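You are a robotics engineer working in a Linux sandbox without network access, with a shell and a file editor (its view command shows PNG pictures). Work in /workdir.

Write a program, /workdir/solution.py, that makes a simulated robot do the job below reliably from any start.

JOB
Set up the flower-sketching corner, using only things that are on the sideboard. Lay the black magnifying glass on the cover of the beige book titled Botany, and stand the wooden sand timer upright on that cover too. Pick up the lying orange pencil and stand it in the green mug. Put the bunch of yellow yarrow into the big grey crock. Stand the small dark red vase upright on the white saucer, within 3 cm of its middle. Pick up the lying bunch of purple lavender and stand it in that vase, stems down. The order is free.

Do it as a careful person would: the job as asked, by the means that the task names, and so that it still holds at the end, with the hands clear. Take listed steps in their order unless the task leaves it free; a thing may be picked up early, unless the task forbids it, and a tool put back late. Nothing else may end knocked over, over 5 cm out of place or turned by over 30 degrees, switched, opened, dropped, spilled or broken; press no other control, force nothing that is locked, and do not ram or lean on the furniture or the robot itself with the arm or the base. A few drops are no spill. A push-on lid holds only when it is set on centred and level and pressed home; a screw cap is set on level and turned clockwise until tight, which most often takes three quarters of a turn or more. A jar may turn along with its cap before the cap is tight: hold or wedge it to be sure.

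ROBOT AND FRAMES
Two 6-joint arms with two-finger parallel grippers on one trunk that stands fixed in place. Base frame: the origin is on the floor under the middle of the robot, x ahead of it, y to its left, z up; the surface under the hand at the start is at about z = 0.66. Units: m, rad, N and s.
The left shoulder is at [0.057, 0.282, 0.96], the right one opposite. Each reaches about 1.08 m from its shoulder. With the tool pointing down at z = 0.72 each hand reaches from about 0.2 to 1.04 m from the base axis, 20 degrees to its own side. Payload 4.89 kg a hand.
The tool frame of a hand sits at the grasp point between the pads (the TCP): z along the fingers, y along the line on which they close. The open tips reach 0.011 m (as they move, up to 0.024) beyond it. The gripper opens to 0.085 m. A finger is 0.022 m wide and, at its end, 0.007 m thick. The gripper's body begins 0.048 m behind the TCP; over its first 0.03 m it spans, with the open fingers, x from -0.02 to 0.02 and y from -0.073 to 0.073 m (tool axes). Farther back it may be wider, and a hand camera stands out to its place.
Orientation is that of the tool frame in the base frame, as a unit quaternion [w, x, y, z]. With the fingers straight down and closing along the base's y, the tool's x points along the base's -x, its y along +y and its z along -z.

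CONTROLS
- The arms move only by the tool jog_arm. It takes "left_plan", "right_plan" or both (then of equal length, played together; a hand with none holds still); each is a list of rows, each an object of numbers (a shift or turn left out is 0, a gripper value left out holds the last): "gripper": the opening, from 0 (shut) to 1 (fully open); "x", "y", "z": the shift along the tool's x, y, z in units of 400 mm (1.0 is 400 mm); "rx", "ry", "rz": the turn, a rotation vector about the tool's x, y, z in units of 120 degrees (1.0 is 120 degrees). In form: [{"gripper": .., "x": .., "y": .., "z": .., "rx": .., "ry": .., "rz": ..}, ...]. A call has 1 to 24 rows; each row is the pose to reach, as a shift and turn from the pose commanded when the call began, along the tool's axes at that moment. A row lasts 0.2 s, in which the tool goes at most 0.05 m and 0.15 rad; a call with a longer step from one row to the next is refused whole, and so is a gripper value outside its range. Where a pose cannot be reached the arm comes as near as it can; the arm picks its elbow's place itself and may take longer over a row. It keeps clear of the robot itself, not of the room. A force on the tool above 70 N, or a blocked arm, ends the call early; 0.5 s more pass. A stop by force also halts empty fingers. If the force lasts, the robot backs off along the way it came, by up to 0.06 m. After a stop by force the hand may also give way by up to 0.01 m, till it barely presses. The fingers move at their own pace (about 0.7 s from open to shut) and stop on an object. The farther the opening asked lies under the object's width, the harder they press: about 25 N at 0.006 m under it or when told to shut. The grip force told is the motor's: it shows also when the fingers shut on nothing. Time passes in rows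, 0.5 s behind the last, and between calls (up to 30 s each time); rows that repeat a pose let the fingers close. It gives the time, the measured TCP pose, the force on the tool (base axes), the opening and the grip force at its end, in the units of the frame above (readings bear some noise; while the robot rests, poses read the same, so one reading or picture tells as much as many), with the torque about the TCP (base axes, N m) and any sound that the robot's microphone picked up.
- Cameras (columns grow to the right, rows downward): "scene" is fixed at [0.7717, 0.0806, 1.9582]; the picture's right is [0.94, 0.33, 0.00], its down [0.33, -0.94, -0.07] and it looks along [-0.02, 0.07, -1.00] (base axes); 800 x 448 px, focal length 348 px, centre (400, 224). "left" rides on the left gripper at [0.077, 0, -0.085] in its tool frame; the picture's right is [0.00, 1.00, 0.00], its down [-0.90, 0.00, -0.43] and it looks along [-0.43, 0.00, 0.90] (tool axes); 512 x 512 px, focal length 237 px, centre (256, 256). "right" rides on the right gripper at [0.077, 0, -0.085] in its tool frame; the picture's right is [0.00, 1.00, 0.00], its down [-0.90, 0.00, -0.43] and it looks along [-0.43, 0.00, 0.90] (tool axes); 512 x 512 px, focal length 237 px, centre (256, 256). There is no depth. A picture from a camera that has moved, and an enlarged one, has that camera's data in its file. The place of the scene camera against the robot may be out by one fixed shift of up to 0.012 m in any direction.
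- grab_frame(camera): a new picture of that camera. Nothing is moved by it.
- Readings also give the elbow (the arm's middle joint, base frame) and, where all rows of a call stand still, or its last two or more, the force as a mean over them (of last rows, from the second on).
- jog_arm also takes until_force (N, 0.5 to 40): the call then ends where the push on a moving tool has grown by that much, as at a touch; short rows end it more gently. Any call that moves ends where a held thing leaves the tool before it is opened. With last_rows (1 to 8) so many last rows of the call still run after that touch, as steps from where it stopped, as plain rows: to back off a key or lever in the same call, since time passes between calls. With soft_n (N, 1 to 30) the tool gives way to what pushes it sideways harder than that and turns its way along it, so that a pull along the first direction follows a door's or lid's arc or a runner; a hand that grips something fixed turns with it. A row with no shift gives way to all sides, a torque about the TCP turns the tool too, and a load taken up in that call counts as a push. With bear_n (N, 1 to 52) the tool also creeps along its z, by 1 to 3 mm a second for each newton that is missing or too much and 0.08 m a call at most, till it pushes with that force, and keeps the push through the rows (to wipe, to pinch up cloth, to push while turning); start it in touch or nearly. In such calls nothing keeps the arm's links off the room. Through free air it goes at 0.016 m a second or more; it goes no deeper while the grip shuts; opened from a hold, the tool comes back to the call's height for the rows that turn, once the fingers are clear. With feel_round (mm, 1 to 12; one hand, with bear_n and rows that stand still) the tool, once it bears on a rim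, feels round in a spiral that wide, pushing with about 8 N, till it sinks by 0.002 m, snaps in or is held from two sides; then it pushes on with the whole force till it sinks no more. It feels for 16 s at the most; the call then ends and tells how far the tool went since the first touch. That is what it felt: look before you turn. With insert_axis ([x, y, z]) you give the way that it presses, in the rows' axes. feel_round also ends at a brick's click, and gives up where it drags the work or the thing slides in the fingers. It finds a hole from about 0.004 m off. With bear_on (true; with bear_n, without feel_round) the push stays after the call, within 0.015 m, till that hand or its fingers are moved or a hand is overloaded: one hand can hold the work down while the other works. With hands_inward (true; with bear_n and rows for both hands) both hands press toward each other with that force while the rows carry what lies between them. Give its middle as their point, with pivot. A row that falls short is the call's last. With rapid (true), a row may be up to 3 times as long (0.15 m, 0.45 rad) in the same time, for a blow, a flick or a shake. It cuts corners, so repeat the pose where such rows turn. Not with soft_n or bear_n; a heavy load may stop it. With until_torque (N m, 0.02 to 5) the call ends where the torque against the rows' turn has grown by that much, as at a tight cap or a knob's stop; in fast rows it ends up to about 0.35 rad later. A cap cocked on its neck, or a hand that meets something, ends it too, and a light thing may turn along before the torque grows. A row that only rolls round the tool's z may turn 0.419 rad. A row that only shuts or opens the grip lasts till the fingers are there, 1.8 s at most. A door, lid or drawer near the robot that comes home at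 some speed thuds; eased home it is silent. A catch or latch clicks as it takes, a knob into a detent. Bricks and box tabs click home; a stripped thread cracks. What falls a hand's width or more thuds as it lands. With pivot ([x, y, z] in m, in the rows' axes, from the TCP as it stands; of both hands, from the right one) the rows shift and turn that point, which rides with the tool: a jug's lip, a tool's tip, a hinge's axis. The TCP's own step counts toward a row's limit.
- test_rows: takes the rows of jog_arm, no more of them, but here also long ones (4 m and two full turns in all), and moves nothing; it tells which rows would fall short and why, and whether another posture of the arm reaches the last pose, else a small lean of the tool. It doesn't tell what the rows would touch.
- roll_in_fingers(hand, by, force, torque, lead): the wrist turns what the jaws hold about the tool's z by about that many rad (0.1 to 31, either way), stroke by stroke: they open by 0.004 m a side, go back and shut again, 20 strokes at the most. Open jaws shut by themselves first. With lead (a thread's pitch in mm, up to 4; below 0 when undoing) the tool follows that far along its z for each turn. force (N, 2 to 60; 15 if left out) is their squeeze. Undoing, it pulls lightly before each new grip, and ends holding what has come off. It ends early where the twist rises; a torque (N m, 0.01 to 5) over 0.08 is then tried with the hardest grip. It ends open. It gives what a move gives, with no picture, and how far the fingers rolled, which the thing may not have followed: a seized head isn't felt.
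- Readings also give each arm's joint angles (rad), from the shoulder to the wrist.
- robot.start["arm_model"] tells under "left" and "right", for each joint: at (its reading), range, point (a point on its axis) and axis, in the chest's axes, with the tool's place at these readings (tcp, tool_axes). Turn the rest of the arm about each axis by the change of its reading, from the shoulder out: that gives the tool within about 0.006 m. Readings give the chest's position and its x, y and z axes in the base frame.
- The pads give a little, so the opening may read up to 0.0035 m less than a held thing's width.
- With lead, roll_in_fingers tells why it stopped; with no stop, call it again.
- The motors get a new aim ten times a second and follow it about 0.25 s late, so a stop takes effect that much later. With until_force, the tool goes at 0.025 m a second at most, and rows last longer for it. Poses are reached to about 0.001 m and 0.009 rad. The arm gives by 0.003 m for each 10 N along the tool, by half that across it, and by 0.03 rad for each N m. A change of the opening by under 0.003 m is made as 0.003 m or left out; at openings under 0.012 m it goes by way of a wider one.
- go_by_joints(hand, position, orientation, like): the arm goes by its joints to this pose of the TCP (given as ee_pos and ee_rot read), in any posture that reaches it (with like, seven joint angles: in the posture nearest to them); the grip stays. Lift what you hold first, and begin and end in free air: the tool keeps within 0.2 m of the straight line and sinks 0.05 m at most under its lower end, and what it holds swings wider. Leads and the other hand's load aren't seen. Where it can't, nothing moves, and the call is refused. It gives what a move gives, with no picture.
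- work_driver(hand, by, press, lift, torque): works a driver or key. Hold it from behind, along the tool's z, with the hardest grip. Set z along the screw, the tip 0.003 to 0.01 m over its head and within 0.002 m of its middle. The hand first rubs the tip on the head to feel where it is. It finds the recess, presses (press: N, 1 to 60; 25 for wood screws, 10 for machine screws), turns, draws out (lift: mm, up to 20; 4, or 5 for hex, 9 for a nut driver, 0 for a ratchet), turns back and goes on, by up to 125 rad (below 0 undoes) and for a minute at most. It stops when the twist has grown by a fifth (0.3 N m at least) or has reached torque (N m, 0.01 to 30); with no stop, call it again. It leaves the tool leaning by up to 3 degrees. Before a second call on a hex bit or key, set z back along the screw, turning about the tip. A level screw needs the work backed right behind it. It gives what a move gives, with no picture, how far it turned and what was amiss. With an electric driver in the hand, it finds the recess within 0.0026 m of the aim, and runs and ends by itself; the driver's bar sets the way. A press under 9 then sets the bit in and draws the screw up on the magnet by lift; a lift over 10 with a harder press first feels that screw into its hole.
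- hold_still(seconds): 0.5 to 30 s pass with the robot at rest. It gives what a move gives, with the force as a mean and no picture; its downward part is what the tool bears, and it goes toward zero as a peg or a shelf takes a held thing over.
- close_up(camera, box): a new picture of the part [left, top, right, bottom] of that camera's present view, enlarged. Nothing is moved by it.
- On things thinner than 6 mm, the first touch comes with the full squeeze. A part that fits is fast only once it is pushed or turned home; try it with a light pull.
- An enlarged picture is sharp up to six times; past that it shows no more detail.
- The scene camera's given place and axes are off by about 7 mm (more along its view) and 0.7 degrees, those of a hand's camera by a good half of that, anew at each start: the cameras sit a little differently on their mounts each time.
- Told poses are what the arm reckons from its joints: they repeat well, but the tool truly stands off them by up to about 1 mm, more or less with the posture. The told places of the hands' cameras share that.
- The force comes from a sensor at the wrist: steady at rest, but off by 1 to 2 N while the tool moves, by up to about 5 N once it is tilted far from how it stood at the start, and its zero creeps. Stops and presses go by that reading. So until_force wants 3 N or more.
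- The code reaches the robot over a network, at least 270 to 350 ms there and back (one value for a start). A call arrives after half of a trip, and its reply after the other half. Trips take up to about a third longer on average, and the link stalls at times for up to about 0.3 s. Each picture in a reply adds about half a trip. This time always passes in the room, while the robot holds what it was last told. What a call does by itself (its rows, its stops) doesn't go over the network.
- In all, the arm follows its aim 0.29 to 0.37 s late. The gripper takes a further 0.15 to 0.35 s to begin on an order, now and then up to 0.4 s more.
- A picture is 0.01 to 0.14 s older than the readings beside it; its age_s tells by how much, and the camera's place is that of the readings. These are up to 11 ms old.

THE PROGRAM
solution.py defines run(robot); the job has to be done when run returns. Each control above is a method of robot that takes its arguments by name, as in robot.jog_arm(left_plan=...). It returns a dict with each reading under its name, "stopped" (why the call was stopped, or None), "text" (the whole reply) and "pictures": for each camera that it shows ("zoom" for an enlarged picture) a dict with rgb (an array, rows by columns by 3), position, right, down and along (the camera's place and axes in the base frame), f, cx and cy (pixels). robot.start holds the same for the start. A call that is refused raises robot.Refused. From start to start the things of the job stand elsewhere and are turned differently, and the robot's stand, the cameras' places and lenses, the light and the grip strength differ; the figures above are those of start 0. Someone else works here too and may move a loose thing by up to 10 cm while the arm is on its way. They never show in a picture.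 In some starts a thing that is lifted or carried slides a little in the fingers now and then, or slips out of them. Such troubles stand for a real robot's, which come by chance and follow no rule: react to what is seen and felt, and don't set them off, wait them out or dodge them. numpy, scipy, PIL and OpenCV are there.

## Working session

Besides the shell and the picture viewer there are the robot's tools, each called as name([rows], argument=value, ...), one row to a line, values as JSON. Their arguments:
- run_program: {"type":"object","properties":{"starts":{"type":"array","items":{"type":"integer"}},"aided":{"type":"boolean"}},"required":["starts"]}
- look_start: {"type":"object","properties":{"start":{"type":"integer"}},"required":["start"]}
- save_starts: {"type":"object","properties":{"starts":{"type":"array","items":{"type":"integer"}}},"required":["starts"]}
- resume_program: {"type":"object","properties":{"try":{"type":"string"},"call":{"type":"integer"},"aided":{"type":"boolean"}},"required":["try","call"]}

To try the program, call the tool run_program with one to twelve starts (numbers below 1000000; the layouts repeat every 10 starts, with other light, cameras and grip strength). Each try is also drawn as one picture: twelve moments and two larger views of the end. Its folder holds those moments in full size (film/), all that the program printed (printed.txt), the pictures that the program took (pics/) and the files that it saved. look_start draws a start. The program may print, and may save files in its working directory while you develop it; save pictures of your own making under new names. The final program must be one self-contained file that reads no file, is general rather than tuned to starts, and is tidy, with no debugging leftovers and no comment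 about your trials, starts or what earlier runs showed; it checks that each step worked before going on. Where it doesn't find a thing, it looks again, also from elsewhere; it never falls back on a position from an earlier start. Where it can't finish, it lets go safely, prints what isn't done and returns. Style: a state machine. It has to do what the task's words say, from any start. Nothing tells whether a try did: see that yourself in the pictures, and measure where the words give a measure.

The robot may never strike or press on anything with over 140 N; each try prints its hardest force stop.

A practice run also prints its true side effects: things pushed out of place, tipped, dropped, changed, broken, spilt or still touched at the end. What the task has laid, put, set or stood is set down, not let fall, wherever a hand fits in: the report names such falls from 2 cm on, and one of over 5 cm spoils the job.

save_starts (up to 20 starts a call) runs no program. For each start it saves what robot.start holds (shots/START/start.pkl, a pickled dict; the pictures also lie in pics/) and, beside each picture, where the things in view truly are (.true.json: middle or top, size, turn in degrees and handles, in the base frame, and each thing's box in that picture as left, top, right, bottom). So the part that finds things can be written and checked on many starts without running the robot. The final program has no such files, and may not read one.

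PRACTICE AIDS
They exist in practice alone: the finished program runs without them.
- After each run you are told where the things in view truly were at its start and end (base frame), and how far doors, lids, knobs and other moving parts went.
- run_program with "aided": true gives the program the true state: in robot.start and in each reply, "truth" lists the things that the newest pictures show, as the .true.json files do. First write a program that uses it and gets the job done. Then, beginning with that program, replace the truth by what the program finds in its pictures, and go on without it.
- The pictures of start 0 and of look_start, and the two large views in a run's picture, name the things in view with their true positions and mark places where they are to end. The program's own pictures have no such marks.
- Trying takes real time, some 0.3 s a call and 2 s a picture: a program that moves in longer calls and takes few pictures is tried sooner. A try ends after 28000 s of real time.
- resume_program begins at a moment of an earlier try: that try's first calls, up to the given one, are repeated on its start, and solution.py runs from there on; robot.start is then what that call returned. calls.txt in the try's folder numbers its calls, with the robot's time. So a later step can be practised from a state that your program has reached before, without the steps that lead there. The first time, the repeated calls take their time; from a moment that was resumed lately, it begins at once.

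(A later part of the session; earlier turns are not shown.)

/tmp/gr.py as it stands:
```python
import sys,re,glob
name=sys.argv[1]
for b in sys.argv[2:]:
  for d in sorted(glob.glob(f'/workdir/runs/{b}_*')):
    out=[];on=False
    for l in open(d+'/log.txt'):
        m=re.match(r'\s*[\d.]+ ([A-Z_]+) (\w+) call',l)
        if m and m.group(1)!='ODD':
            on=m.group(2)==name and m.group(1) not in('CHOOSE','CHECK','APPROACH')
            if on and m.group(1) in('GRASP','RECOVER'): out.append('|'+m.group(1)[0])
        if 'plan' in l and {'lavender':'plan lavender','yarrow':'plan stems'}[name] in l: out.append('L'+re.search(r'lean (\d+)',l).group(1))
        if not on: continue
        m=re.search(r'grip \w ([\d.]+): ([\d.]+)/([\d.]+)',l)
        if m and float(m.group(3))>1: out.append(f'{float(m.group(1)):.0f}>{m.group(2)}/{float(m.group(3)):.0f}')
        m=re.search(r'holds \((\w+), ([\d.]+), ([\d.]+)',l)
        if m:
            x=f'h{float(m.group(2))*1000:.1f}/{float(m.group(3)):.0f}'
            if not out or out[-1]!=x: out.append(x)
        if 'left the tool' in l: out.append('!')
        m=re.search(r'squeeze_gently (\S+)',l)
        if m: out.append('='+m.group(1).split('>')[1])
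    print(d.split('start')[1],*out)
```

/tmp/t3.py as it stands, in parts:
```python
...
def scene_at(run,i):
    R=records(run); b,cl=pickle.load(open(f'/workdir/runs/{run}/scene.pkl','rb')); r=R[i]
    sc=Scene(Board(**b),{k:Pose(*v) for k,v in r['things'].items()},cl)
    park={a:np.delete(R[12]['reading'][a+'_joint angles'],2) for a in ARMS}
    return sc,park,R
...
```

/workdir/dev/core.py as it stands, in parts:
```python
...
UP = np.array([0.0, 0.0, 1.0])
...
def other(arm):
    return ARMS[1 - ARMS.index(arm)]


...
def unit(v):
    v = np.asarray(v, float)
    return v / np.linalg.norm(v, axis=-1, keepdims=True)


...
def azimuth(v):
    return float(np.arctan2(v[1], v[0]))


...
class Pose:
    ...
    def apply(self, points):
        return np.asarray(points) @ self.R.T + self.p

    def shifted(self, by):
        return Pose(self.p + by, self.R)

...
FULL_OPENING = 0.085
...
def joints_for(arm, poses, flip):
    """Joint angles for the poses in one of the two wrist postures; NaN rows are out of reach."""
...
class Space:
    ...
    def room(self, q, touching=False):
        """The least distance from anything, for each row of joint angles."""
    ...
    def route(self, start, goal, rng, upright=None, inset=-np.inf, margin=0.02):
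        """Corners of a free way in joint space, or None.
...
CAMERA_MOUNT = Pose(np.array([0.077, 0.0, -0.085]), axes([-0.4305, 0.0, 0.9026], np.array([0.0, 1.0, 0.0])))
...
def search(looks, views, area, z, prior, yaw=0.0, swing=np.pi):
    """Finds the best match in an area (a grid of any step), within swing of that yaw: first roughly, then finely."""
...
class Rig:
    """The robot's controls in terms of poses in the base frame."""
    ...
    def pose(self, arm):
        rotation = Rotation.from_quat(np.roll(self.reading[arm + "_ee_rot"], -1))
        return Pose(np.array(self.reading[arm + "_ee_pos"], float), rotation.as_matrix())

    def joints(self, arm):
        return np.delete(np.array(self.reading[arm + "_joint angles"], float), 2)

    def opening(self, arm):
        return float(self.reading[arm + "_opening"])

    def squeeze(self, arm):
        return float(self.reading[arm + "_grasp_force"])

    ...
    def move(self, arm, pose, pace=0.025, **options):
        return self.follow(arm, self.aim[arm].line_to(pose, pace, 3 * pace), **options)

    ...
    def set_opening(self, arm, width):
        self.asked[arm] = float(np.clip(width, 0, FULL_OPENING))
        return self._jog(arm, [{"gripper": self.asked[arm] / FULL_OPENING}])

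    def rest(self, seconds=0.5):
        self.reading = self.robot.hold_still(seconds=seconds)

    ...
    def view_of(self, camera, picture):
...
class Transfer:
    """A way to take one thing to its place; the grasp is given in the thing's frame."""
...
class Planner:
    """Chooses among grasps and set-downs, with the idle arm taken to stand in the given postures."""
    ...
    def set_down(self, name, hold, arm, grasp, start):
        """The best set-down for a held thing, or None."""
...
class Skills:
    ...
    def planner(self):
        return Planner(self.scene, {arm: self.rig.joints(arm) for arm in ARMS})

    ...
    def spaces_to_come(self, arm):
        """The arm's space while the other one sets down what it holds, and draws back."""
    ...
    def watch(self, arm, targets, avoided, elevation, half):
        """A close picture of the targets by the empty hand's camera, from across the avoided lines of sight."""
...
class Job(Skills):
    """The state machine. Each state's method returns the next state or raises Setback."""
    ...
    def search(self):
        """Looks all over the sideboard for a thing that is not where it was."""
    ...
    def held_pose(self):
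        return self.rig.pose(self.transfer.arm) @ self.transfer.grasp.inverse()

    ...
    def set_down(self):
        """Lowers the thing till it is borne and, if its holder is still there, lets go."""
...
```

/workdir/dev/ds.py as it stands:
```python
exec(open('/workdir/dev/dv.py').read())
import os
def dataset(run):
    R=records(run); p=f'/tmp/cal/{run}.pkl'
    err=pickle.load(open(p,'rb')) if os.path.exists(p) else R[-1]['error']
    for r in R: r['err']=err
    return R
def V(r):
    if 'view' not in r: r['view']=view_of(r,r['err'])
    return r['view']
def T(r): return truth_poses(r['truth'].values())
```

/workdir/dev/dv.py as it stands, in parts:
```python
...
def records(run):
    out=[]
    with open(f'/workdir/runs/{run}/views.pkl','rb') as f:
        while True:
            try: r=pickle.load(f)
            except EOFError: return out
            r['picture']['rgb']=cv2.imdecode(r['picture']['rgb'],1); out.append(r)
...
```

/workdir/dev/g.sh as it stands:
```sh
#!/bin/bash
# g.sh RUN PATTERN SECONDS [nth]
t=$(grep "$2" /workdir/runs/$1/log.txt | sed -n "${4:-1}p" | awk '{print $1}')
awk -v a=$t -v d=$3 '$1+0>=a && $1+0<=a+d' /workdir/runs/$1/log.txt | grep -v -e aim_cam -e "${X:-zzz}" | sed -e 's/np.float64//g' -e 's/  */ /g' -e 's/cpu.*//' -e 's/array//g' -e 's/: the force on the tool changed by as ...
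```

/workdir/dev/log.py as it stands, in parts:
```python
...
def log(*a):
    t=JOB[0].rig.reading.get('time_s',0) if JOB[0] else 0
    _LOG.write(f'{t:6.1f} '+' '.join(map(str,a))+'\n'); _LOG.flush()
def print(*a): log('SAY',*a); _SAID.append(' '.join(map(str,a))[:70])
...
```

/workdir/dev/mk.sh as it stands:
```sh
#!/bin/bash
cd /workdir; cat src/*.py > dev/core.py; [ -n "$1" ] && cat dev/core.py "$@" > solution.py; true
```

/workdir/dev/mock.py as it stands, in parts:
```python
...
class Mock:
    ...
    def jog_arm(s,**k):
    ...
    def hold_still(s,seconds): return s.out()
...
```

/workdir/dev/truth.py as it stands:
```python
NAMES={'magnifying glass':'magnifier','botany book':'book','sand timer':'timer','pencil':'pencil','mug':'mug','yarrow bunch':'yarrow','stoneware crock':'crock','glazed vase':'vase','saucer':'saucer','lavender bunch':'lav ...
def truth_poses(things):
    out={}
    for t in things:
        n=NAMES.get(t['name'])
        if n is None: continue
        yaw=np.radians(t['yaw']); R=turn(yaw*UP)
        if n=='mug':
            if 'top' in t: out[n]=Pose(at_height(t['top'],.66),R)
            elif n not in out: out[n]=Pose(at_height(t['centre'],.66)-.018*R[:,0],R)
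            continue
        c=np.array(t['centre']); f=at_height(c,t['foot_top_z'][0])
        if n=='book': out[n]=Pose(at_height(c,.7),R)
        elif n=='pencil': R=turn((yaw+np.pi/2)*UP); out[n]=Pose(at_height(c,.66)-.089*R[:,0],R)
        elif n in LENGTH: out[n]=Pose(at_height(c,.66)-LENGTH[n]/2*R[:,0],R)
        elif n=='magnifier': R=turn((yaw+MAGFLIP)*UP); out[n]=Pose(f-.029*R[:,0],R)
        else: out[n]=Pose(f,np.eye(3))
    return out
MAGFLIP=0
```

resume_program(try="056_start50", call=267, aided=true)

```text
start 50: the program ran to its end; ended at 664 s after 28 calls; force stops 0; side effects: cut yarrow broken; cut lavender is still touched; picture: runs/064_start50/film.png
truly, at the start (base frame, m): magnifying glass middle [0.772, 0.004, 0.664], turned 54.0 degrees; botany book middle [0.773, -0.237, 0.696], turned -36.0 degrees; sand timer middle [0.727, 0.198, 0.7], turned 89.0 degrees; pencil middle [0.276, 0.162, 0.664], turned 45.0 degrees; yarrow bunch middle [0.435, 0.211, 0.678], turned -49.0 degrees; stoneware crock middle [0.969, -0.066, 0.779], turned 126.0 degrees; glazed vase middle [0.616, 0.067, 0.715], turned 80.0 degrees; saucer middle [0.489, -0.094, 0.669], turned -133.0 degrees; lavender bunch middle [0.525, 0.402, 0.671], turned 161.0 degrees
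truly, at the end (base frame, m): magnifying glass middle [0.792, -0.21, 0.704], turned -30.0 degrees; botany book middle [0.773, -0.237, 0.696], turned -36.0 degrees; sand timer middle [0.756, -0.267, 0.74], turned 59.0 degrees; pencil middle [0.278, 0.162, 0.664], turned 44.0 degrees; mug top [0.371, 0.572, 0.667], turned -111.0 degrees; yarrow bunch middle [0.221, 0.217, 0.677], turned -52.0 degrees; stoneware crock middle [0.969, -0.066, 0.779], turned 126.0 degrees; glazed vase middle [0.49, -0.094, 0.72], turned 67.0 degrees; saucer middle [0.489, -0.094, 0.669], turned -133.0 degrees; lavender bunch middle [0.491, -0.092, 0.911], turned -87.0 degrees; red vase top [0.49, -0.094, 0.67], turned 67.0 degrees; tea plant book middle [0.773, -0.237, 0.687], turned -45.0 degrees; field notebook middle [0.773, -0.237, 0.677], turned -44.0 degrees; wild herb book middle [0.774, -0.237, 0.666], turned -53.0 degrees
truly, parts that move: middle sideboard door turns from 0 (shut) to 100 (open) degrees: 0 at the start, 0 to 0 on the way, 0 at the end; right sideboard door turns from 0 (shut) to 100 (open) degrees: 0 at the start, 0 to 0 on the way, 0 at the end
start 45.4/9.5 [61.  0. 23.] 10 | rest 45.4/9.0 [61.  1. 23.] 10 | 0 45.4/9.6 [61.  1. 24.] 10 | 0 45.4/9.9 [60.  1. 24.] 23 | 8 45.4/9.8 [61.  1. 23.] 37 | 16 45.4/8.9 [61.  1. 23.] 49 | 24 45.4/9.5 [61.  1. 23.] 61 | 32 45.4/9.2 [61.  1. 24.] 71 | 40 45.4/9.6 [60.  1. 24.] 80 | 48 45.4/9.7 [61.  1. 23.] 80 | Not done: the yarrow is in the crock | Not done: the lavender stands in the vase | Not done: the pencil stands in the mug
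```

```bash
cd /workdir; cat > /tmp/slips.py <<'EOF'
import sys,glob,re
for b in sys.argv[1:]:
  for d in sorted(glob.glob(f'/workdir/runs/{b}_*')):
    try: L=open(d+'/log.txt').read().split('\n')
    except: continue
    st=name=''; out=[]; hold=''; strength=''; t0=0; low=[]
    for l in L:
        m=re.match(r'\s*([\d.]+) ([A-Z_]+) (\w+) call',l)
        if m: st,name=m[2],m[3]
        m=re.match(r'\s*([\d.]+)\s+plan (\w+)',l)
        if m: hold=m[2]
        m=re.match(r'\s*([\d.]+)\s+grip . 0.0: [\d.]+/([\d.]+)',l)
        if m and not strength: strength=m[2]
        m=re.match(r'\s*([\d.]+)\s+(grip|squeeze)',l)
        if m and st=='GRASP' and 'gripped' not in l: t0=float(m[1])
        if 'left the tool' in l and 'ODD' in l and st!='RECOVER' and not (st=='SET_DOWN' and 'row 1 ' in l): out.append(f"{hold}:{st[:5]}+{float(l.split()[0])-t0:.0f}")
        m=re.search(r'lower \((?:np.float64\()?([-\d.]+)',l)
        if m and name in('magnifier','timer','vase'): low.append(round(float(m[1])*1000))
    print(d[-11:].replace('start',''),strength,low,*out)
EOF
python3 /tmp/slips.py 028 029 052 056
```

```text
028_20 34.8 [0, 6, -1]
028_23 25.7 [0, 0, 0] stems:CARRY+7 heads:GRASP+26
028_26 20.0 [0, -2, -2] stems:GRASP+0
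028_28 33.1 [11, 2, -1]
028_31 30.8 [4, -2, -1] stems:GRASP+3
028_32 28.2 [0, 0, -2]
028_34 38.7 [0, 0, -2] stems:GRASP+52
028_35 28.0 [0, 1, -1] stems:CARRY+4 stems:GRASP+53
028_37 37.1 [2, 0, 1] stems:GRASP+58 pencil:CARRY+4
028_39 36.7 [0, 1, 0]
029_28 33.0 [0, 1, -2] stems:CARRY+4 lavender:GRASP+2
029_38 28.8 [0, 1, -2]
029_40 34.2 [0, 0, -2] stems:CARRY+6 stems:CARRY+4 stems:CARRY+6 stems:CARRY+4
029_41 37.6 [0, -1, -1]
029_42 28.7 [3, 18] stems:CARRY+5 stems:CARRY+6
029_43 21.1 [0, 1, -1]
029_44 42.7 [0, 4, 1] stems:GRASP+48 heads:GRASP+0
029_45 41.4 [0, 1, -2]
029_46 35.1 [0, 0, -3] lavender:GRASP+41 lavender:GRASP+0 lavender:GRASP+0 lavender:GRASP+0 lavender:GRASP+0 lavender:GRASP+0
029_47 23.9 [0, 1, -2]
029_48 31.9 [0, 1, -1]
029_49 34.9 [0, 1, -1]
052_23 25.9 [0, 0, 0] lavender:CARRY+4 lavender:GRASP+3
052_28 32.6 [0, 0, -3]
052_31 30.5 [0, 7, -1]
052_35 27.5 [2, 2, -2] heads:CARRY+308
052_40 33.6 [0, 0, -2]
052_42 28.8 [2, 0, -3]
052_44 42.7 [0, 1, 0]
052_46 35.1 [0, 0, -2]
056_50 45.0 [4, -2, 4] stems:GRASP+3 heads:GRASP+0 heads:GRASP+0 lavender:CARRY+6 lavender:CARRY+12 lavender:CARRY+12
056_51 25.5 [0, 1, -1]
056_52 34.7 [0, 0, -1] magnifier:GRASP+0 heads:CARRY+18 heads:GRASP+0 heads:SET_D+57
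056_53 36.7 [0, 0, -1] heads:SET_D+48
056_54 40.3 [0, 0, -1]
056_55 22.3 [6, 1, -2]
056_56 21.6 [0, 0, -2]
056_57 29.4 [0, -1, -3]
056_58 22.2 [0, 0, -2] lavender:SET_D+44
056_59 33.7 [0, -1, -2]
```

```bash
cd /workdir; for r in runs/056_*; do echo -n "${r#*start}: "; awk '/GRASP lavender/{f=1} /CHECK lav|RECOVER/{f=0} f' $r/log.txt | grep -e holds -e ' grip ' -e 'lower' -e 'hang' | sed -E -e 's/^ *[0-9.]+ +//' -e 's/np.float64|array//g' -e 's/holds \(True, (.*), (.*)\)/h\1\/\2/' -e 's/hang . shift in tool (.*) turn.*/H\1/' -e 's/lower \(\(([-0-9.]*)\).*\]\), (.*)\)/L\1 \2/' -e 's/grip . //' -e 's/  */ /g'| tr '\n' ' ' | cut -c1-330; echo; done
```

```text
50: ODD 260 jog_arm ['stopped in row 5 (left hand): the force on the tool changed by as much as was asked'] 43.3: 46.4/12.1 h0.0464/12.0 h0.0461/11.1 ODD 291 jog_arm ['stopped in row 6 (right hand): the force on the tool changed by as much as was asked'] 43.3: 46.4/12.6 h0.0464/12.8 h0.0461/12.2 ODD 319 jog_arm ['stopped in row 7 (l

51: ODD 156 jog_arm ['stopped in row 5 (left hand): the force on the tool changed by as much as was asked'] 43.3: 46.7/6.4 h0.0467/7.0 h0.0467/6.4 h0.0467/5.9 85.0: 85.2/0.1 see end #49x1 0.49/1.00 [-0.172 -0. 0. ] -1 sight_lower_end see end #51x1 0.49/1.00 [-0.167 -0.005 0. ] 2 sight_lower_end h0.0467/6.3 H[0.9 0. 5.7] see end #53x

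52: ODD 266 jog_arm ['stopped in row 7 (right hand): the force on the tool changed by as much as was asked'] 43.3: 46.4/8.7 h0.0464/8.3 h0.0464/8.5 h0.0464/8.1 see end #70x1 0.44/1.00 [-0.17 -0.003 0. ] 0 sight_lower_end ODD 315 jog_arm ['stopped in row 7 (left hand): the force on the tool changed by as much as was asked'] 43.3: 46.

53: ODD 171 jog_arm ['stopped in row 8 (right hand): the force on the tool changed by as much as was asked'] 43.3: 46.2/9.6 h0.0462/9.3 h0.0459/9.3 h0.0459/8.6 see end #55x1 0.39/1.00 [-0.174 0.001 0. ] 1 sight_lower_end see end #57x1 0.45/1.00 [-0.17 0.004 0. ] -1 sight_lower_end h0.0459/9.5 H[ 0.9 -1.1 4.6] see end #59x1 0.46/1.00

54: ODD 150 jog_arm ['stopped in row 7 (right hand): the force on the tool changed by as much as was asked'] 43.3: 46.3/8.8 h0.0463/8.5 h0.0463/8.3 h0.0463/7.8 85.0: 85.3/0.0 see end #45x1 0.39/1.00 [-0.169 -0.005 0. ] 1 sight_lower_end ODD 192 jog_arm ['stopped in row 6 (right hand): the force on the tool changed by as much as was 

55: ODD 165 jog_arm ['stopped in row 8 (left hand): the force on the tool changed by as much as was asked'] 43.3: 46.7/8.1 h0.0467/8.2 h0.0467/7.1 h0.0451/3.8 85.0: 85.3/0.0 see end #51x1 0.46/1.00 [-0.167 0.005 0. ] -4 sight_lower_end see end #53x1 0.52/1.00 [-0.159 -0.017 0. ] 5 sight_lower_end h0.0451/3.8 H[-11.3 -4.7 14.1] see e

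56: ODD 165 jog_arm ['stopped in row 8 (right hand): the force on the tool changed by as much as was asked'] 43.3: 46.7/7.4 h0.0467/7.1 h0.0467/7.3 h0.0467/7.5 85.0: 85.1/0.0 see end #51x1 0.26/1.00 [-0.172 -0. 0. ] 2 sight_lower_end see end #53x1 0.44/1.00 [-0.171 0.004 0. ] 0 sight_lower_end see end #55x1 0.32/1.00 [-0.173 -0.003 

57: ODD 149 jog_arm ['stopped in row 7 (right hand): the force on the tool changed by as much as was asked'] 43.3: 46.4/10.2 h0.0464/9.6 h0.0464/9.3 h0.0464/9.6 see end #45x1 0.44/1.00 [-0.174 -0.001 0. ] 2 sight_lower_end see end #47x1 0.44/1.00 [-0.173 0.003 0. ] 1 sight_lower_end h0.0464/9.3 H[2.2 0.8 4.2] see end #49x1 0.42/1.00

58: ODD 152 jog_arm ['stopped in row 10 (right hand): the force on the tool changed by as much as was asked'] 43.3: 46.8/8.7 h0.0468/9.0 h0.0468/9.3 h0.0468/8.6 85.0: 85.3/0.1 see end #45x1 0.35/1.00 [-0.171 0.003 0. ] 0 sight_lower_end see end #47x1 0.46/1.00 [-0.168 0.003 0. ] 1 sight_lower_end h0.0468/8.9 H[-5.9 2.5 1.7] see end 

59: ODD 155 jog_arm ['stopped in row 9 (right hand): the force on the tool changed by as much as was asked'] 43.3: 46.0/9.5 h0.046/9.8 h0.046/9.8 h0.046/9.5 see end #49x1 0.44/1.00 [-0.168 -0.003 0. ] 0 sight_lower_end ODD 205 jog_arm ['stopped in row 9 (left hand): the force on the tool changed by as much as was asked'] 43.3: 46.4/
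```

View /workdir/runs/064_start50/x.png

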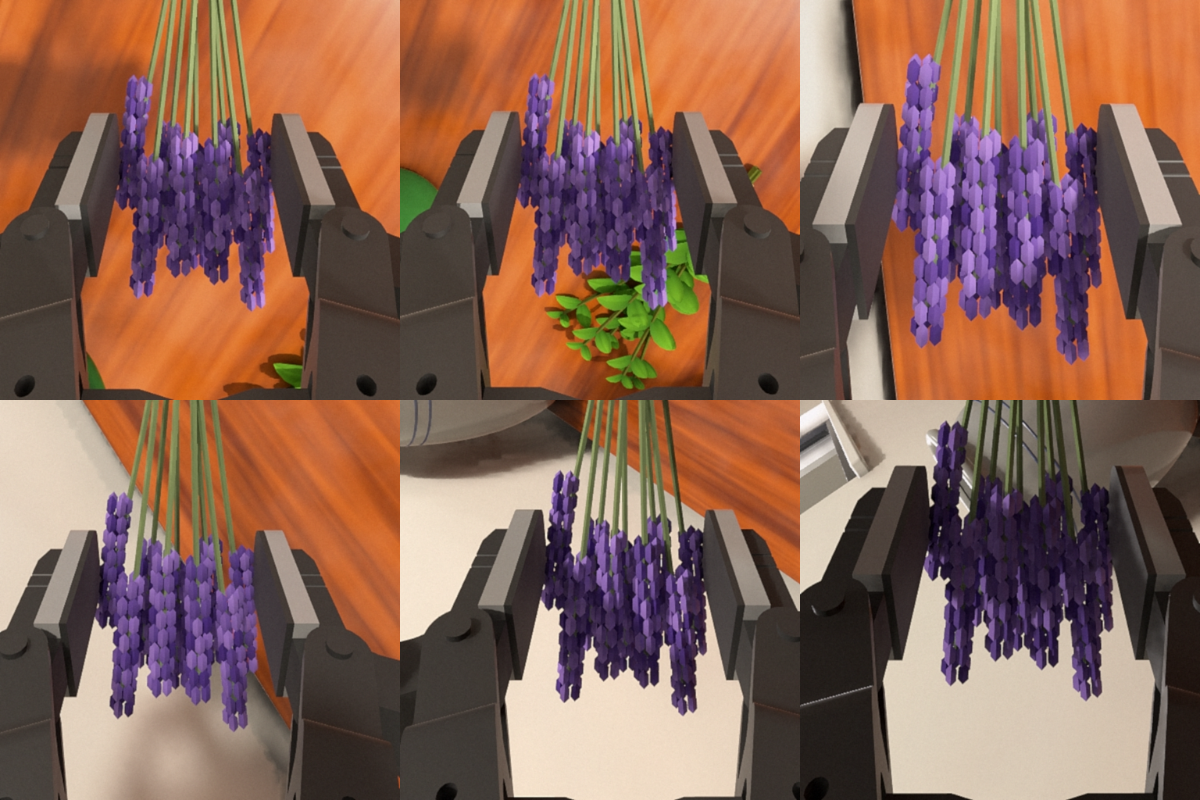

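```bash
cd /workdir; printf 'def run(robot):\n    pass\n' > solution.py
```

```text
(no output)
```

resume_program(try="056_start50", call=274)

```text
start 50: the program ran to its end; ended at 642 s after 0 calls; force stops 0; side effects: cut yarrow broken; cut lavender was dropped, not set down; picture: runs/065_start50/film.png
truly, at the start (base frame, m): magnifying glass middle [0.772, 0.004, 0.664], turned 54.0 degrees; botany book middle [0.773, -0.237, 0.696], turned -36.0 degrees; sand timer middle [0.727, 0.198, 0.7], turned 89.0 degrees; pencil middle [0.276, 0.162, 0.664], turned 45.0 degrees; yarrow bunch middle [0.435, 0.211, 0.678], turned -49.0 degrees; stoneware crock middle [0.969, -0.066, 0.779], turned 126.0 degrees; glazed vase middle [0.616, 0.067, 0.715], turned 80.0 degrees; saucer middle [0.489, -0.094, 0.669], turned -133.0 degrees; lavender bunch middle [0.525, 0.402, 0.671], turned 161.0 degrees
truly, at the end (base frame, m): magnifying glass middle [0.792, -0.21, 0.704], turned -30.0 degrees; botany book middle [0.773, -0.237, 0.696], turned -36.0 degrees; sand timer middle [0.756, -0.267, 0.74], turned 59.0 degrees; pencil middle [0.278, 0.162, 0.664], turned 44.0 degrees; mug top [0.371, 0.572, 0.667], turned -111.0 degrees; yarrow bunch middle [0.221, 0.217, 0.677], turned -52.0 degrees; stoneware crock middle [0.969, -0.066, 0.779], turned 126.0 degrees; glazed vase middle [0.49, -0.094, 0.72], turned 67.0 degrees; saucer middle [0.489, -0.094, 0.669], turned -133.0 degrees; lavender bunch middle [0.609, 0.098, 0.664], turned 37.0 degrees; red vase top [0.49, -0.094, 0.67], turned 67.0 degrees
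```

```bash
cd /workdir; awk '/ALIGN lavender/{f=1} /RECOVER/{if(f)exit} f' runs/056_start54/log.txt | cut -c1-150; cat /tmp/t3.py | head -20
```

```text
 349.6 ALIGN lavender call 159
 351.5     grip l 85.0: 85.3/0.0
 358.8     aim_camera True
 358.8     see end #45x1 0.39/1.00 [-0.169 -0.005  0.   ] 1 sight_lower_end
 358.8     aim_camera False
 358.8   end align ([0.539, 0.009, 0.909], -58.0, 88) cpu 0.7
 358.8 SAY align: the other hand cannot see the lavender's stems
exec(open('/workdir/dev/ds.py').read())
def scene_at(run,i):
    R=records(run); b,cl=pickle.load(open(f'/workdir/runs/{run}/scene.pkl','rb')); r=R[i]
    sc=Scene(Board(**b),{k:Pose(*v) for k,v in r['things'].items()},cl)
    park={a:np.delete(R[12]['reading'][a+'_joint angles'],2) for a in ARMS}
    return sc,park,R
if __name__=='__main__':
  sc,park,R=scene_at('028_start28',44); sc.placed={'yarrow','timer','magnifier','vase'}
  L=sc.things['lavender']; print(sc.board.local(L.apply([.175,0,0])), T(R[44])['lavender'].p,L.p)
  P=Planner(sc,park)
  for lean in (10,0,-10):
    for roll in (0,5,8,12,16,20):
        out=[]
        for side in (1,-1):
            g=lying_grasp('lavender',.175,np.radians(lean),side)
            best=-1
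            for s in (1,-1):
                Rr=turn(s*np.radians(roll)*X_AXIS); piv=np.array([0,0,.012])
                gg=Pose(piv+Rr@(g.p-piv)+.023*np.sin(np.radians(roll))*UP,Rr@g.R); pose=L@gg
                sp=P.space('right',.062,['lavender']); hr=sp.hand_room(pose.p[None],pose.R[None],True)[0][0]
```

```bash
cd /workdir; cat > /tmp/t10.py <<'EOF'
exec(open('/tmp/t3.py').read().split("if __name__")[0])
run=sys.argv[1]; R=records(run); i=[k for k,r in enumerate(R) if r['state']=='align' and r['name']=='lavender'][1]
sc,park,R=scene_at(run,i); r=R[i]; sc.placed={'magnifier','timer','yarrow','vase'}
class Rb: start=r['reading']
s=Job(Rb); s.scene=sc; s.parking=park; arm=r['arm']; grasp=Pose(*r['grasp'])
d=Planner(sc,park).set_down('lavender','lavender',arm,grasp,s.rig.joints(arm)); t=Transfer('lavender','lavender',arm,0,None,grasp,None,d); s.held[arm]=t; s.transfer=t
print(arm,d.pose.p,d.pose.R[:,2],s.rig.pose(arm).p, s.rig.pose(other(arm)).p)
def aim(arm,poses,costs):
    start, space = s.rig.joints(arm), s.planner().space(arm, s.rig.opening(arm))
    q = np.vstack([joints_for(arm, poses, flip) for flip in (1, -1)])
    rough = np.tile(costs, 2) + 0.15 * np.abs(q - start).sum(axis=1) + 1.5 * (q[:, 4] * start[4] < 0)
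    best = np.argsort(rough)[:np.count_nonzero(~np.isnan(rough))]
    rooms=[sp.room(q[best]) for sp in [space]+s.spaces_to_come(arm)]
    print(len(best),[np.flatnonzero(x>.025)[:6] for x in rooms],np.flatnonzero(np.min(rooms,axis=0)>.025)[:16])
    for k in np.flatnonzero(np.min(rooms,axis=0)>.025)[:8]:
        e=(poses[best[k]%len(poses)]@CAMERA_MOUNT).p-end
        print(k,round(rough[best[k]],1),round(np.degrees(azimuth(e))),round(np.linalg.norm(e),2),round(unit(e)[2],2),np.sign(q[best[k],4]),bool(space.route(start,q[best[k]],s.rng)))
    return False
s.aim_camera=aim
end=s.held_pose().apply(.008*UP); eye=view_of(r).pose.p; print(np.degrees(azimuth(eye-end)),np.sign(s.rig.joints(other(arm))[4]))
s.watch(other(arm),[end+.04*UP,end-.03*UP],[eye-end],.55,.12)
EOF
python3 /tmp/t10.py 056_start54; python3 /tmp/t10.py 056_start59; python3 /tmp/t10.py 056_start52
```

```text
right [0.5346 0.0203 0.8398] [ 0.24   -0.9085 -0.342 ] [0.5354 0.0212 0.9761] [0.2597 0.1737 1.135 ]
137.5889132510914 1.0
1116 [array([277, 281, 292, 299, 303, 318]), array([ 53, 109, 110, 116, 277, 292]), array([47, 54, 62, 68, 90, 95])] [521 522 528 532 537 543 553 565 574 578 580 582 590 606 653 658]
521 6.5 155 0.55 0.61 1.0 True
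522 6.5 150 0.55 0.6 1.0 True
528 6.5 145 0.55 0.61 1.0 True
532 6.5 160 0.55 0.65 1.0 True
537 6.6 140 0.55 0.65 1.0 True
543 6.6 138 0.55 0.7 1.0 True
553 6.7 162 0.55 0.7 1.0 True
565 6.8 139 0.55 0.75 1.0 True
right [ 0.5462 -0.0519  0.8398] [ 0.2438 -0.9075 -0.342 ] [ 0.5482 -0.0524  0.9752] [0.271  0.0965 1.137 ]
138.78546250565321 1.0
1038 [array([206, 219, 229, 234, 235, 251]), array([206, 229, 234, 429, 437, 443]), array([ 76, 379, 387, 421, 429, 437])] [429 437 445 449 452 467 471 480 489 508 544 604 621 622 636 648]
429 6.3 140 0.42 0.51 1.0 True
437 6.3 141 0.42 0.57 1.0 True
445 6.4 158 0.42 0.45 1.0 True
449 6.4 142 0.42 0.45 1.0 True
452 6.4 155 0.42 0.4 1.0 True
467 6.5 145 0.55 0.61 1.0 True
471 6.5 145 0.42 0.62 1.0 True
480 6.6 140 0.55 0.65 1.0 True
right [0.5392 0.0063 0.8398] [ 0.2438 -0.9075 -0.342 ] [0.541  0.0051 0.9747] [0.2653 0.154  1.1355]
139.4214325865091 1.0
1080 [array([266, 272, 292, 293, 295, 316]), array([ 42,  96,  99, 100, 104, 156]), array([32, 37, 52, 57, 62, 69])] [508 510 517 524 527 535 551 557 572 576 579 597 643 662 676 677]
508 6.5 150 0.55 0.6 1.0 True
510 6.5 155 0.55 0.61 1.0 True
517 6.5 145 0.55 0.61 1.0 True
524 6.5 160 0.55 0.65 1.0 True
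527 6.6 140 0.55 0.65 1.0 True
535 6.6 138 0.55 0.7 1.0 True
551 6.7 162 0.55 0.7 1.0 True
557 6.8 139 0.55 0.75 1.0 True
```

```bash
cd /workdir; sed -n '49,53p' runs/056_start50/calls.txt | tr '\n' ';'; cat > /tmp/x5.py <<'EOF'
def run(robot):
    rig=Rig(robot); a='right'; out=open('o.txt','w')
    for d in (0.7,1.4,2.0,2.6,3.2):
        line=f'd={d}: '
        for n in (1,2,3,4,5,6,8,11):
            rig.set_opening(a,0.055)
            g=(0.0338-d/1000)/FULL_OPENING
            r=robot.jog_arm(right_plan=[{'gripper':g,'z':1e-4*(k+1)%2e-4} for k in range(n)])
            line+=f"{r['right_opening']*1000:.1f}/{r['right_grasp_force']:.1f}"
            r=robot.hold_still(seconds=1.0); line+=f">{r['right_grasp_force']:.0f} "
        print(line,file=out); out.flush()
    rig.set_opening(a,0.055)
EOF
bash dev/mk.sh /tmp/x5.py
```

```text
49 126.3 s grab_frame;50 129.4 s jog_arm;51 129.8 s grab_frame;52 131.8 s jog_arm;53 133.6 s jog_arm;
```

resume_program(try="056_start50", call=52)

```text
start 50: the program ran to its end; ended at 374 s after 121 calls; force stops 0; side effects: none; picture: runs/066_start50/film.png
truly, at the start (base frame, m): magnifying glass middle [0.772, 0.004, 0.664], turned 54.0 degrees; botany book middle [0.773, -0.237, 0.696], turned -36.0 degrees; sand timer middle [0.727, 0.198, 0.7], turned 89.0 degrees; pencil middle [0.276, 0.162, 0.664], turned 45.0 degrees; yarrow bunch middle [0.435, 0.211, 0.678], turned -49.0 degrees; stoneware crock middle [0.969, -0.066, 0.779], turned 126.0 degrees; glazed vase middle [0.616, 0.067, 0.715], turned 80.0 degrees; saucer middle [0.489, -0.094, 0.669], turned -133.0 degrees; lavender bunch middle [0.525, 0.402, 0.671], turned 161.0 degrees
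truly, at the end (base frame, m): magnifying glass middle [0.792, -0.21, 0.704], turned -30.0 degrees; botany book middle [0.773, -0.237, 0.696], turned -36.0 degrees; sand timer middle [0.727, 0.199, 0.7], turned 89.0 degrees; pencil middle [0.276, 0.162, 0.664], turned 45.0 degrees; mug top [0.371, 0.572, 0.667], turned -111.0 degrees; yarrow bunch middle [0.435, 0.211, 0.678], turned -49.0 degrees; stoneware crock middle [0.969, -0.066, 0.779], turned 126.0 degrees; glazed vase middle [0.616, 0.067, 0.715], turned 80.0 degrees; saucer middle [0.489, -0.094, 0.669], turned -133.0 degrees; lavender bunch middle [0.525, 0.402, 0.671], turned 161.0 degrees; tea plant book middle [0.773, -0.237, 0.687], turned -45.0 degrees; field notebook middle [0.773, -0.237, 0.677], turned -44.0 degrees; wild herb book middle [0.773, -0.237, 0.666], turned -53.0 degrees
truly, parts that move: right sideboard door turns from 0 (shut) to 100 (open) degrees: 0 at the start, 0 to 0 on the way, 0 at the end
```

```bash
cd /workdir; cat runs/066_start50/o.txt
```

```text
d=0.7: 33.6/0.0>0 33.3/1.6>2 33.6/0.5>2 33.6/0.5>0 33.6/0.1>0 33.6/0.2>0 33.3/0.0>0 33.6/0.0>0 
d=1.4: 33.3/2.4>2 33.3/0.9>1 33.3/3.0>3 33.3/0.9>1 33.3/2.6>3 33.3/1.3>2 33.3/3.2>3 33.3/1.0>0 
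d=2.0: 33.6/1.4>3 33.6/4.6>4 33.6/4.6>4 33.6/4.3>5 33.6/4.0>4 33.6/4.8>5 33.6/4.6>4 33.6/4.4>4 
d=2.6: 33.6/9.2>9 33.6/5.5>5 33.6/9.1>9 33.6/5.8>5 33.6/9.4>9 33.6/5.6>6 33.6/9.6>9 33.6/5.3>5 
d=3.2: 33.6/8.2>8 33.6/9.1>8 33.6/8.7>9 33.6/8.3>8 33.6/8.8>10 33.6/8.5>9 33.6/8.4>9 33.6/8.7>9 
```

```bash
cd /workdir; cat > /tmp/x5.py <<'EOF'
def run(robot):
    rig=Rig(robot); a='left'
    for w in (11.2,10.6):
        line=f'{w}: '
        for n in range(6):
            rig.set_opening(a,0.034); t=rig.reading['time_s']
            rig.set_opening(a,w/1000); line+=f"{rig.opening(a)*1000:.1f}/{rig.squeeze(a):.1f}({rig.reading['time_s']-t:.1f})"
            rig.rest(); line+=f">{rig.squeeze(a):.0f} "
        print(line)
EOF
bash dev/mk.sh /tmp/x5.py
```

```text
(no output)
```

resume_program(try="056_start50", call=75)

```text
start 50: the program ran to its end; ended at 247 s after 36 calls; force stops 0; side effects: cut yarrow is still touched; picture: runs/067_start50/film.png
truly, at the start (base frame, m): magnifying glass middle [0.772, 0.004, 0.664], turned 54.0 degrees; botany book middle [0.773, -0.237, 0.696], turned -36.0 degrees; sand timer middle [0.727, 0.198, 0.7], turned 89.0 degrees; pencil middle [0.276, 0.162, 0.664], turned 45.0 degrees; yarrow bunch middle [0.435, 0.211, 0.678], turned -49.0 degrees; stoneware crock middle [0.969, -0.066, 0.779], turned 126.0 degrees; glazed vase middle [0.616, 0.067, 0.715], turned 80.0 degrees; saucer middle [0.489, -0.094, 0.669], turned -133.0 degrees; lavender bunch middle [0.525, 0.402, 0.671], turned 161.0 degrees
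truly, at the end (base frame, m): magnifying glass middle [0.792, -0.21, 0.704], turned -30.0 degrees; botany book middle [0.773, -0.237, 0.696], turned -36.0 degrees; sand timer middle [0.756, -0.267, 0.74], turned 64.0 degrees; pencil middle [0.276, 0.162, 0.664], turned 45.0 degrees; yarrow bunch middle [0.434, 0.211, 0.678], turned -50.0 degrees; stoneware crock middle [0.969, -0.066, 0.779], turned 126.0 degrees; glazed vase middle [0.616, 0.067, 0.715], turned 80.0 degrees; saucer middle [0.489, -0.094, 0.669], turned -133.0 degrees; lavender bunch middle [0.525, 0.402, 0.671], turned 161.0 degrees; mint bunch middle [0.264, 0.411, 0.67], turned 127.0 degrees; mug middle [0.365, 0.555, 0.707], turned -111.0 degrees; middle sideboard door middle [0.232, 0.11, 0.399], turned to 0.0 degrees (shut 0.0, open 100.0)
truly, parts that move: right sideboard door turns from 0 (shut) to 100 (open) degrees: 0 at the start, 0 to 0 on the way, 0 at the end; middle sideboard door turns from 0 (shut) to 100 (open) degrees: 0 at the start, 0 to 0 on the way, 0 at the end
11.2: 13.1/5.1(1.6)>6 13.1/4.8(1.5)>4 13.1/4.6(1.5)>5 13.1/4.5(1.5)>4 13.1/4.9(1.8)>4 13.1/4.8(1.6)>5 
10.6: 12.8/7.8(1.5)>7 12.8/10.6(1.5)>10 13.1/6.1(1.7)>6 12.8/9.3(1.8)>9 13.1/6.0(1.6)>6 12.8/9.3(2.0)>10
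```

```bash
cd /workdir; python3 /tmp/gr.py lavender 052 053 029 | cut -c1-230; ls runs | sed -n '30,70p' | tr '\n' ' '; for r in 04[3-9]*; do :; done; for r in runs/04[3-9]* runs/05[0-5]*; do [ -s $r/printed.txt ] && case $r in *052*) ;; *) echo "$r: $(head -c 420 $r/printed.txt | tr '\n' '|')";; esac; done
```

```text
23 L20 |G 17>23.7/22 22>24.9/7 =24.9/6.0 h24.9/6 ! ! |R h18.3/0 L20 |G 17>24.0/23 22>24.9/6 =24.9/5.6 h24.9/6 ! ! |R h18.3/0 L10 |G 9>11.1/7 =11.1/6.6 |R L20 |G 17>23.7/20 21>24.9/7 =24.9/6.5 h24.9/6 h24.9/7 h24.0/5 h24.0/6
28 L11 |G 17>18.4/5 14>18.4/9 =18.4/8.5 h18.4/8 h18.4/9 h17.9/8
31 L20 |G 17>23.6/19 21>24.3/7 =24.3/7.0 h24.3/7 h24.3/6
35 L10 |G 17>24.1/24 21>24.4/9 =24.4/10.4 h24.4/10 h24.4/11 h26.7/22 h26.7/17 h26.4/15
40 L10 |G 17>22.9/18 20>23.2/11 =23.2/10.5 h23.2/10 h22.0/7 h22.0/6
42 L20 |G 17>23.1/15 20>23.5/9 =23.5/8.9 h23.5/9 h22.5/6 h22.5/7
44 L20 |G 17>22.6/20 19>22.9/11 =22.9/10.3 h22.9/10 h22.9/9 h22.9/10
46 L20 |G 17>21.6/26 =21.6/19.2 h21.6/19 h21.6/20 h21.6/19
46 L20
28 L11 |G 42>43.5/5 41>42.9/8 h42.9/8 ! ! |R h33.9/0 L11 |G 42>43.5/4 41>41.9/5 39>41.6/7 h41.6/7 h41.6/6 h41.6/7 h41.6/6
38 L11 |G 42>43.7/4 41>42.3/6 39>41.6/6 43>41.6/6 38>41.2/9 h41.2/9 h41.2/10 h41.2/9
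40 L10 |G 45>46.7/18 h46.7/18 42>44.7/10 h44.7/10 h44.7/9
41 L10 |G 45>47.3/5 44>46.4/8 h46.4/8 h46.4/9 h46.4/8 h46.4/7
42
43 L20 |G 45>47.1/4 44>46.5/7 h46.5/7 h46.5/6
44 L20 |G 45>47.4/4 44>46.2/8 h46.2/8 h46.2/7 h46.2/8 h46.2/7 h45.9/7
45 L10 |G 45>47.3/6 h47.3/6 h47.3/5 h47.3/6
46 L20 |G ! 45>45.5/1 ! 39>38.3/27 h38.3/27 ! ! |R h32.8/0 L20 |G 42>40.9/2 ! 39>38.0/28 ! 39>40.3/5 ! 38>38.3/5 38>38.3/5 36>38.0/6 40>40.0/1 35>37.6/10 h37.6/10
47 L20 |G 45>47.1/4 44>46.8/8 h46.8/8 h46.5/7 h46.5/8 h46.5/7
48 L5 |G 45>46.0/4 44>44.4/3 42>44.0/4 41>43.2/8 h43.2/8 h43.2/6 h43.2/7 h43.2/6 h43.2/7
49 L20 |G 45>47.1/4 44>46.4/9 h46.4/9 h46.0/9
013_start23 013_start24 013_start25 013_start26 013_start27 013_start28 013_start29 014_start22 014_start24 014_start28 015_start22 015_start23 015_start24 015_start28 016_start22 017_start22 018_start22 019_start20 019_start22 019_start24 019_start25 019_start28 020_start20 021_start20 022_start22 022_start23 022_start25 023_start20 023_start21 023_start22 023_start23 023_start28 024_start20 024_start22 025_start20 025_start21 025_start22 025_start28 026_start1 026_start5 027_start1 runs/043_start46: Not done: the lavender stands in the vase | Not done: the pencil stands in the mug|
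runs/044_start40: Not done: the yarrow is in the crock | Not done: the vase stands on the saucer | Not done: the lavender stands in the vase | Not done: the pencil stands in the mug|
runs/045_start40: Not done: the yarrow is in the crock | Not done: the vase stands on the saucer | Not done: the lavender stands in the vase | Not done: the pencil stands in the mug|
runs/046_start46: Not done: the lavender stands in the vase | Not done: the pencil stands in the mug|
runs/047_start46: Not done: the lavender stands in the vase | Not done: the pencil stands in the mug|
runs/048_start46: Not done: the lavender stands in the vase | Not done: the pencil stands in the mug|
runs/049_start46: Not done: the lavender stands in the vase | Not done: the pencil stands in the mug|
runs/050_start40: Not done: the yarrow is in the crock | Not done: the vase stands on the saucer | Not done: the lavender stands in the vase | Not done: the pencil stands in the mug|
runs/051_start40: Not done: the yarrow is in the crock | Not done: the vase stands on the saucer | Not done: the lavender stands in the vase | Not done: the pencil stands in the mug|
runs/053_start46: Not done: the lavender stands in the vase | Not done: the pencil stands in the mug|
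```

```bash
cd /workdir; for r in 043_start46 046_start46 047_start46 048_start46 049_start46 053_start46 050_start40 051_start40; do echo "$r: $(grep -v -e ' see ' -e aim_cam -e 'as much as' runs/$r/log.txt | grep -e grip -e '/' | grep -v -e gripped -e ' plan ' | sed -E 's/^ *[0-9.]+ +//; s/grip . //' | tr '\n' ' ' | cut -c1-520)"; done; W=120 dev/g.sh 029_start40 "GRASP lavender" 30 | grep -v ' see '
```

```text
043_start46: RESULT 0.165 0 0 0 0 : 45.5/6 44.8/7 43.2/14 40.0/13 37.6/16 turn 0 tilt 2 z 0.671 dx -1 RESULT 0.175 0 0 0 0 : 41.9/4 41.2/4 39.6/14 37.6/16 turn 0 tilt 2 z 0.672 dx -1 RESULT 0.185 0 0 0 0 : 41.9/4 39.6/11 38.9/21 turn 1 tilt 2 z 0.671 dx 0 RESULT 0.195 0 0 0 0 : 42.5/3 41.6/5 40.0/14 turn 0 tilt 2 z 0.672 dx 0 RESULT 0.175 0 2 0 0 : 38.9/7 37.6/17 turn 1 tilt 2 z 0.671 dx -1 RESULT 0.175 0 4 0 0 : 40.0/1 38.9/10 37.6/17 turn 0 tilt 2 z 0.671 dx 0 RESULT 0.175 0 7 0 0 : 37.3/3 35.3/8! 29.5/2 28.8/4 turn 0 tilt 2 
046_start46: RESULT at 0.185 lean 20 dy -2.1 yaw 2.7 dz -0.1: 34.7/0.1 36.7/5.0 36.0/3.2 False False tilt 6 z 0.7 RESULT at 0.184 lean 20 dy 2.0 yaw -0.5 dz 0.2: 40.3/15.4 40.3/13.9 38.0/6.3 False True tilt 10 z 0.691 RESULT at 0.181 lean 20 dy 0.2 yaw -1.0 dz 0.4: 40.9/18.1 40.9/17.5 40.9/17.4 False False tilt 2 z 0.701 RESULT at 0.183 lean 20 dy -0.3 yaw -2.2 dz -0.0: 40.9/21.3 40.9/21.3 40.9/20.5 False False tilt 2 z 0.701 RESULT at 0.183 lean 10 dy 1.5 yaw -1.3 dz 0.1: 40.3/14.8 40.3/14.8 37.6/6.4 False True tilt 9 z 0.691 
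047_start46: RESULT at 0.175 lean 20 dy 0.0 yaw 1.4 dz -0.6: 45.5/8.3 45.5/8.4 45.5/8.9 False False tilt 2 z 0.7 RESULT at 0.175 lean 20 dy -1.1 yaw 1.3 dz 0.0: 45.5/9.3 45.5/8.8 45.5/8.6 False False tilt 2 z 0.701 RESULT at 0.175 lean 20 dy -0.6 yaw -0.2 dz 0.7: 45.5/9.9 45.5/8.4 45.5/8.9 False False tilt 2 z 0.701 RESULT at 0.175 lean 10 dy 1.0 yaw -0.3 dz -0.6: 46.1/9.1 46.1/8.9 46.1/8.8 False False tilt 2 z 0.7 RESULT at 0.175 lean 10 dy 0.1 yaw -1.4 dz 0.0: 46.1/9.6 46.1/9.1 46.1/8.9 False False tilt 2 z 0.701 RESULT at 0.
048_start46: RESULT at 0.177 lean -10 side 0: 45.2/6.6 up 44.5/3.8 True tilt 7 z 0.692 RESULT at 0.187 lean -10 side 0: 45.5/9.0 up 45.5/8.9 False tilt 6 z 0.701 RESULT at 0.196 lean -10 side 0: 46.1/12.9 up 46.1/12.7 False tilt 2 z 0.701 RESULT at 0.177 lean 0 side 3: 45.2/9.3 up 45.2/8.4 False tilt 1 z 0.701 RESULT at 0.177 lean 0 side -3: 44.8/3.6! 41.6/12.0 up 38.0/0.1 True tilt 2 z 0.671 RESULT at 0.177 lean 0 side 5: 43.9/1.3 41.2/12.3 up 40.3/6.4 False tilt 6 z 0.699 RESULT at 0.177 lean 0 side -5: 42.8/3.6 41.2/10.3 up 
049_start46: RESULT at 0.070 lean 0: 18>34.0/28 | 30.4/0.1 up 30.4/0.0 tilt 2 z 0.671 | 30.4/0.0 up 30.4/0.0 tilt 2 z 0.671 RESULT at 0.095 lean 0: 17>19.6/7 | 19.3/11.8 up 19.3/12.2 tilt 2 z 0.711 | 19.6/11.8 up 19.6/12.0 tilt 2 z 0.711 RESULT at 0.110 lean 0: 20>20.9/6 17>20.3/12 | 20.9/11.0 up 20.3/10.6 tilt 2 z 0.711 | 20.9/11.5 up 20.9/11.1 tilt 2 z 0.711 RESULT at 0.125 lean 0: 17>17.3/4 14>16.7/8 | 16.4/12.1 up 16.4/12.2 tilt 2 z 0.711 | 16.4/12.0 up 16.4/11.3 tilt 2 z 0.711 RESULT at 0.135 lean 0: 19>20.3/1! 16>19.6/11 
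053_start46: RESULT at 0.134 tip 8 off 0.8: 17.3>18.7/3 14.2>17.6/15 up 12.8/0.0! tilt 2 z 0.671 RESULT at 0.134 tip 6 off 0.8: 17.3>15.7/23 14.2>16.0/7 11.1>15.7/18 up 15.7/17.7 tilt 2 z 0.711 RESULT at 0.134 tip 4.5 off 0.8: 14.2>16.0/3 11.1>15.1/17 up 15.1/16.5 tilt 2 z 0.711 RESULT at 0.134 tip 3 off 0.8: 20.4>19.6/2 17.3>18.7/5 14.2>15.7/8! 11.1>15.1/10! up 14.8/15.3 tilt 3 z 0.709 RESULT at 0.134 tip 2 off 0.8: 20.4>21.6/6 17.3>21.2/16 up 21.2/16.5 tilt 3 z 0.713 RESULT at 0.134 tip 1 off 1.5: 20.4>22.0/6 17.3>21.2/16 up 
050_start40: RESULT at 0.070 lean 0: 9>12.8/12 | 12.8/8.6 up 12.8/7.9 tilt 1 z 0.718 | 12.8/9.6 up 12.8/9.4 tilt 1 z 0.718 RESULT at 0.060 lean 0: 11>12.5/2 8>11.6/11 | 11.6/10.9 up 11.6/11.0 tilt 1 z 0.717 | 11.9/9.5 up 11.9/10.1 tilt 1 z 0.717 RESULT at 0.077 lean 0: 12>13.9/5 9>13.3/16 | 13.3/8.6 up 13.3/8.4 tilt 1 z 0.717 | 13.3/7.2 up 13.3/7.7 tilt 1 z 0.717 RESULT at 0.070 lean 20: 12>13.3/2 9>12.5/12 | 12.5/9.4 up 12.5/8.9 tilt 1 z 0.717 | 12.5/8.8 up 12.5/8.7 tilt 4 z 0.716 RESULT at 0.050 lean 0: 8>9.9/16 | 9.9/13.9 up
051_start40: RESULT at 0.066 lean 0 side 0 dy 1.3 yaw -1.6 dz 0.8: 12.5/9.0 12.5/9.1 12.5/9.9 False False tilt 1 z 0.717 RESULT at 0.070 lean 20 side 0 dy -1.8 yaw -0.9 dz 1.0: 13.3/11.7 13.3/11.2 13.3/11.6 False False tilt 1 z 0.717 RESULT at 0.069 lean 0 side 0 dy -0.3 yaw 0.7 dz 0.3: 12.8/12.8 12.5/12.6 12.5/13.1 False False tilt 1 z 0.717 RESULT at 0.069 lean 20 side -5 dy 0.7 yaw -0.4 dz -0.4: 12.8/10.6 12.8/11.0 12.8/11.0 False False tilt 1 z 0.718 RESULT at 0.066 lean 10 side 5 dy 1.6 yaw 1.1 dz -0.0: 11.9/11.4 11.9/12.0
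 508.1 end approach ([0.525, 0.402, 0.671], 161.0, 2) 
 508.1 GRASP lavender call 214
 513.5 ODD 218 ['stopped in row 6 (left hand)']
 516.6 feel_for_top 0.0006
 519.9 grip l 45.0: 46.7/17.7
 519.9 holds (True, 0.0467, 17.7)
 525.6 grip l 42.0: 44.7/9.9
 525.6 holds (True, 0.0447, 9.9)
 525.6 end grasp ([0.526, 0.4, 0.74], 163.0, 2) 
 525.6 CARRY lavender call 225
```

```bash
cd /workdir; W=100 dev/g.sh 056_start54 "GRASP lavender" 16 | grep -e ODD -e grip; sed -n '150,154p' runs/056_start54/calls.txt | tr '\n' ';'; cat > /tmp/x5.py <<'EOF'
def run(robot):
    rig=Rig(robot); a='right'; out=open('o.txt','w')
    for up in (0,0.002):
      if up: rig.set_opening(a,0.062); rig.move(a,rig.aim[a].shifted(up*UP))
      for w in (45.4,44.6,43.6):
        for wait in (1,0):
          line=f'up{up} {w} wait{wait}: '
          for n in range(9):
            rig.set_opening(a,0.062); t=rig.reading['time_s']; g=(w+0.2*(n%3-1))/85
            r=robot.jog_arm(right_plan=[{'gripper':g}] if wait else [{'gripper':g,'z':-1e-4},{'gripper':g,'z':-2e-4},{'gripper':g,'z':-1e-4},{'gripper':g,'z':1e-6}])
            line+=f"{r['right_opening']*1000-40:.1f}/{r['right_grasp_force']:.0f}"
            r2=robot.hold_still(seconds=0.5); f=r2['right_grasp_force']; line+=(f">{f:.0f}" if abs(f-r['right_grasp_force'])>1.5 else '')+(f"({r['time_s']-t:.1f})" if r['time_s']-t>2.2 else '')+' '
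          print(line,file=out); out.flush()
    rig.set_opening(a,0.062)
EOF
bash dev/mk.sh /tmp/x5.py
```

```text
 330.3 ODD 150 ['stopped in row 7 (right hand)']
 336.5 grip r 43.3: 46.3/8.8
 337.8 gripped [0. 2.1 0. ] -0.6
150 332.6 s jog_arm;151 333.7 s jog_arm;152 334.1 s grab_frame;153 336.5 s jog_arm;154 337.8 s hold_still;
```

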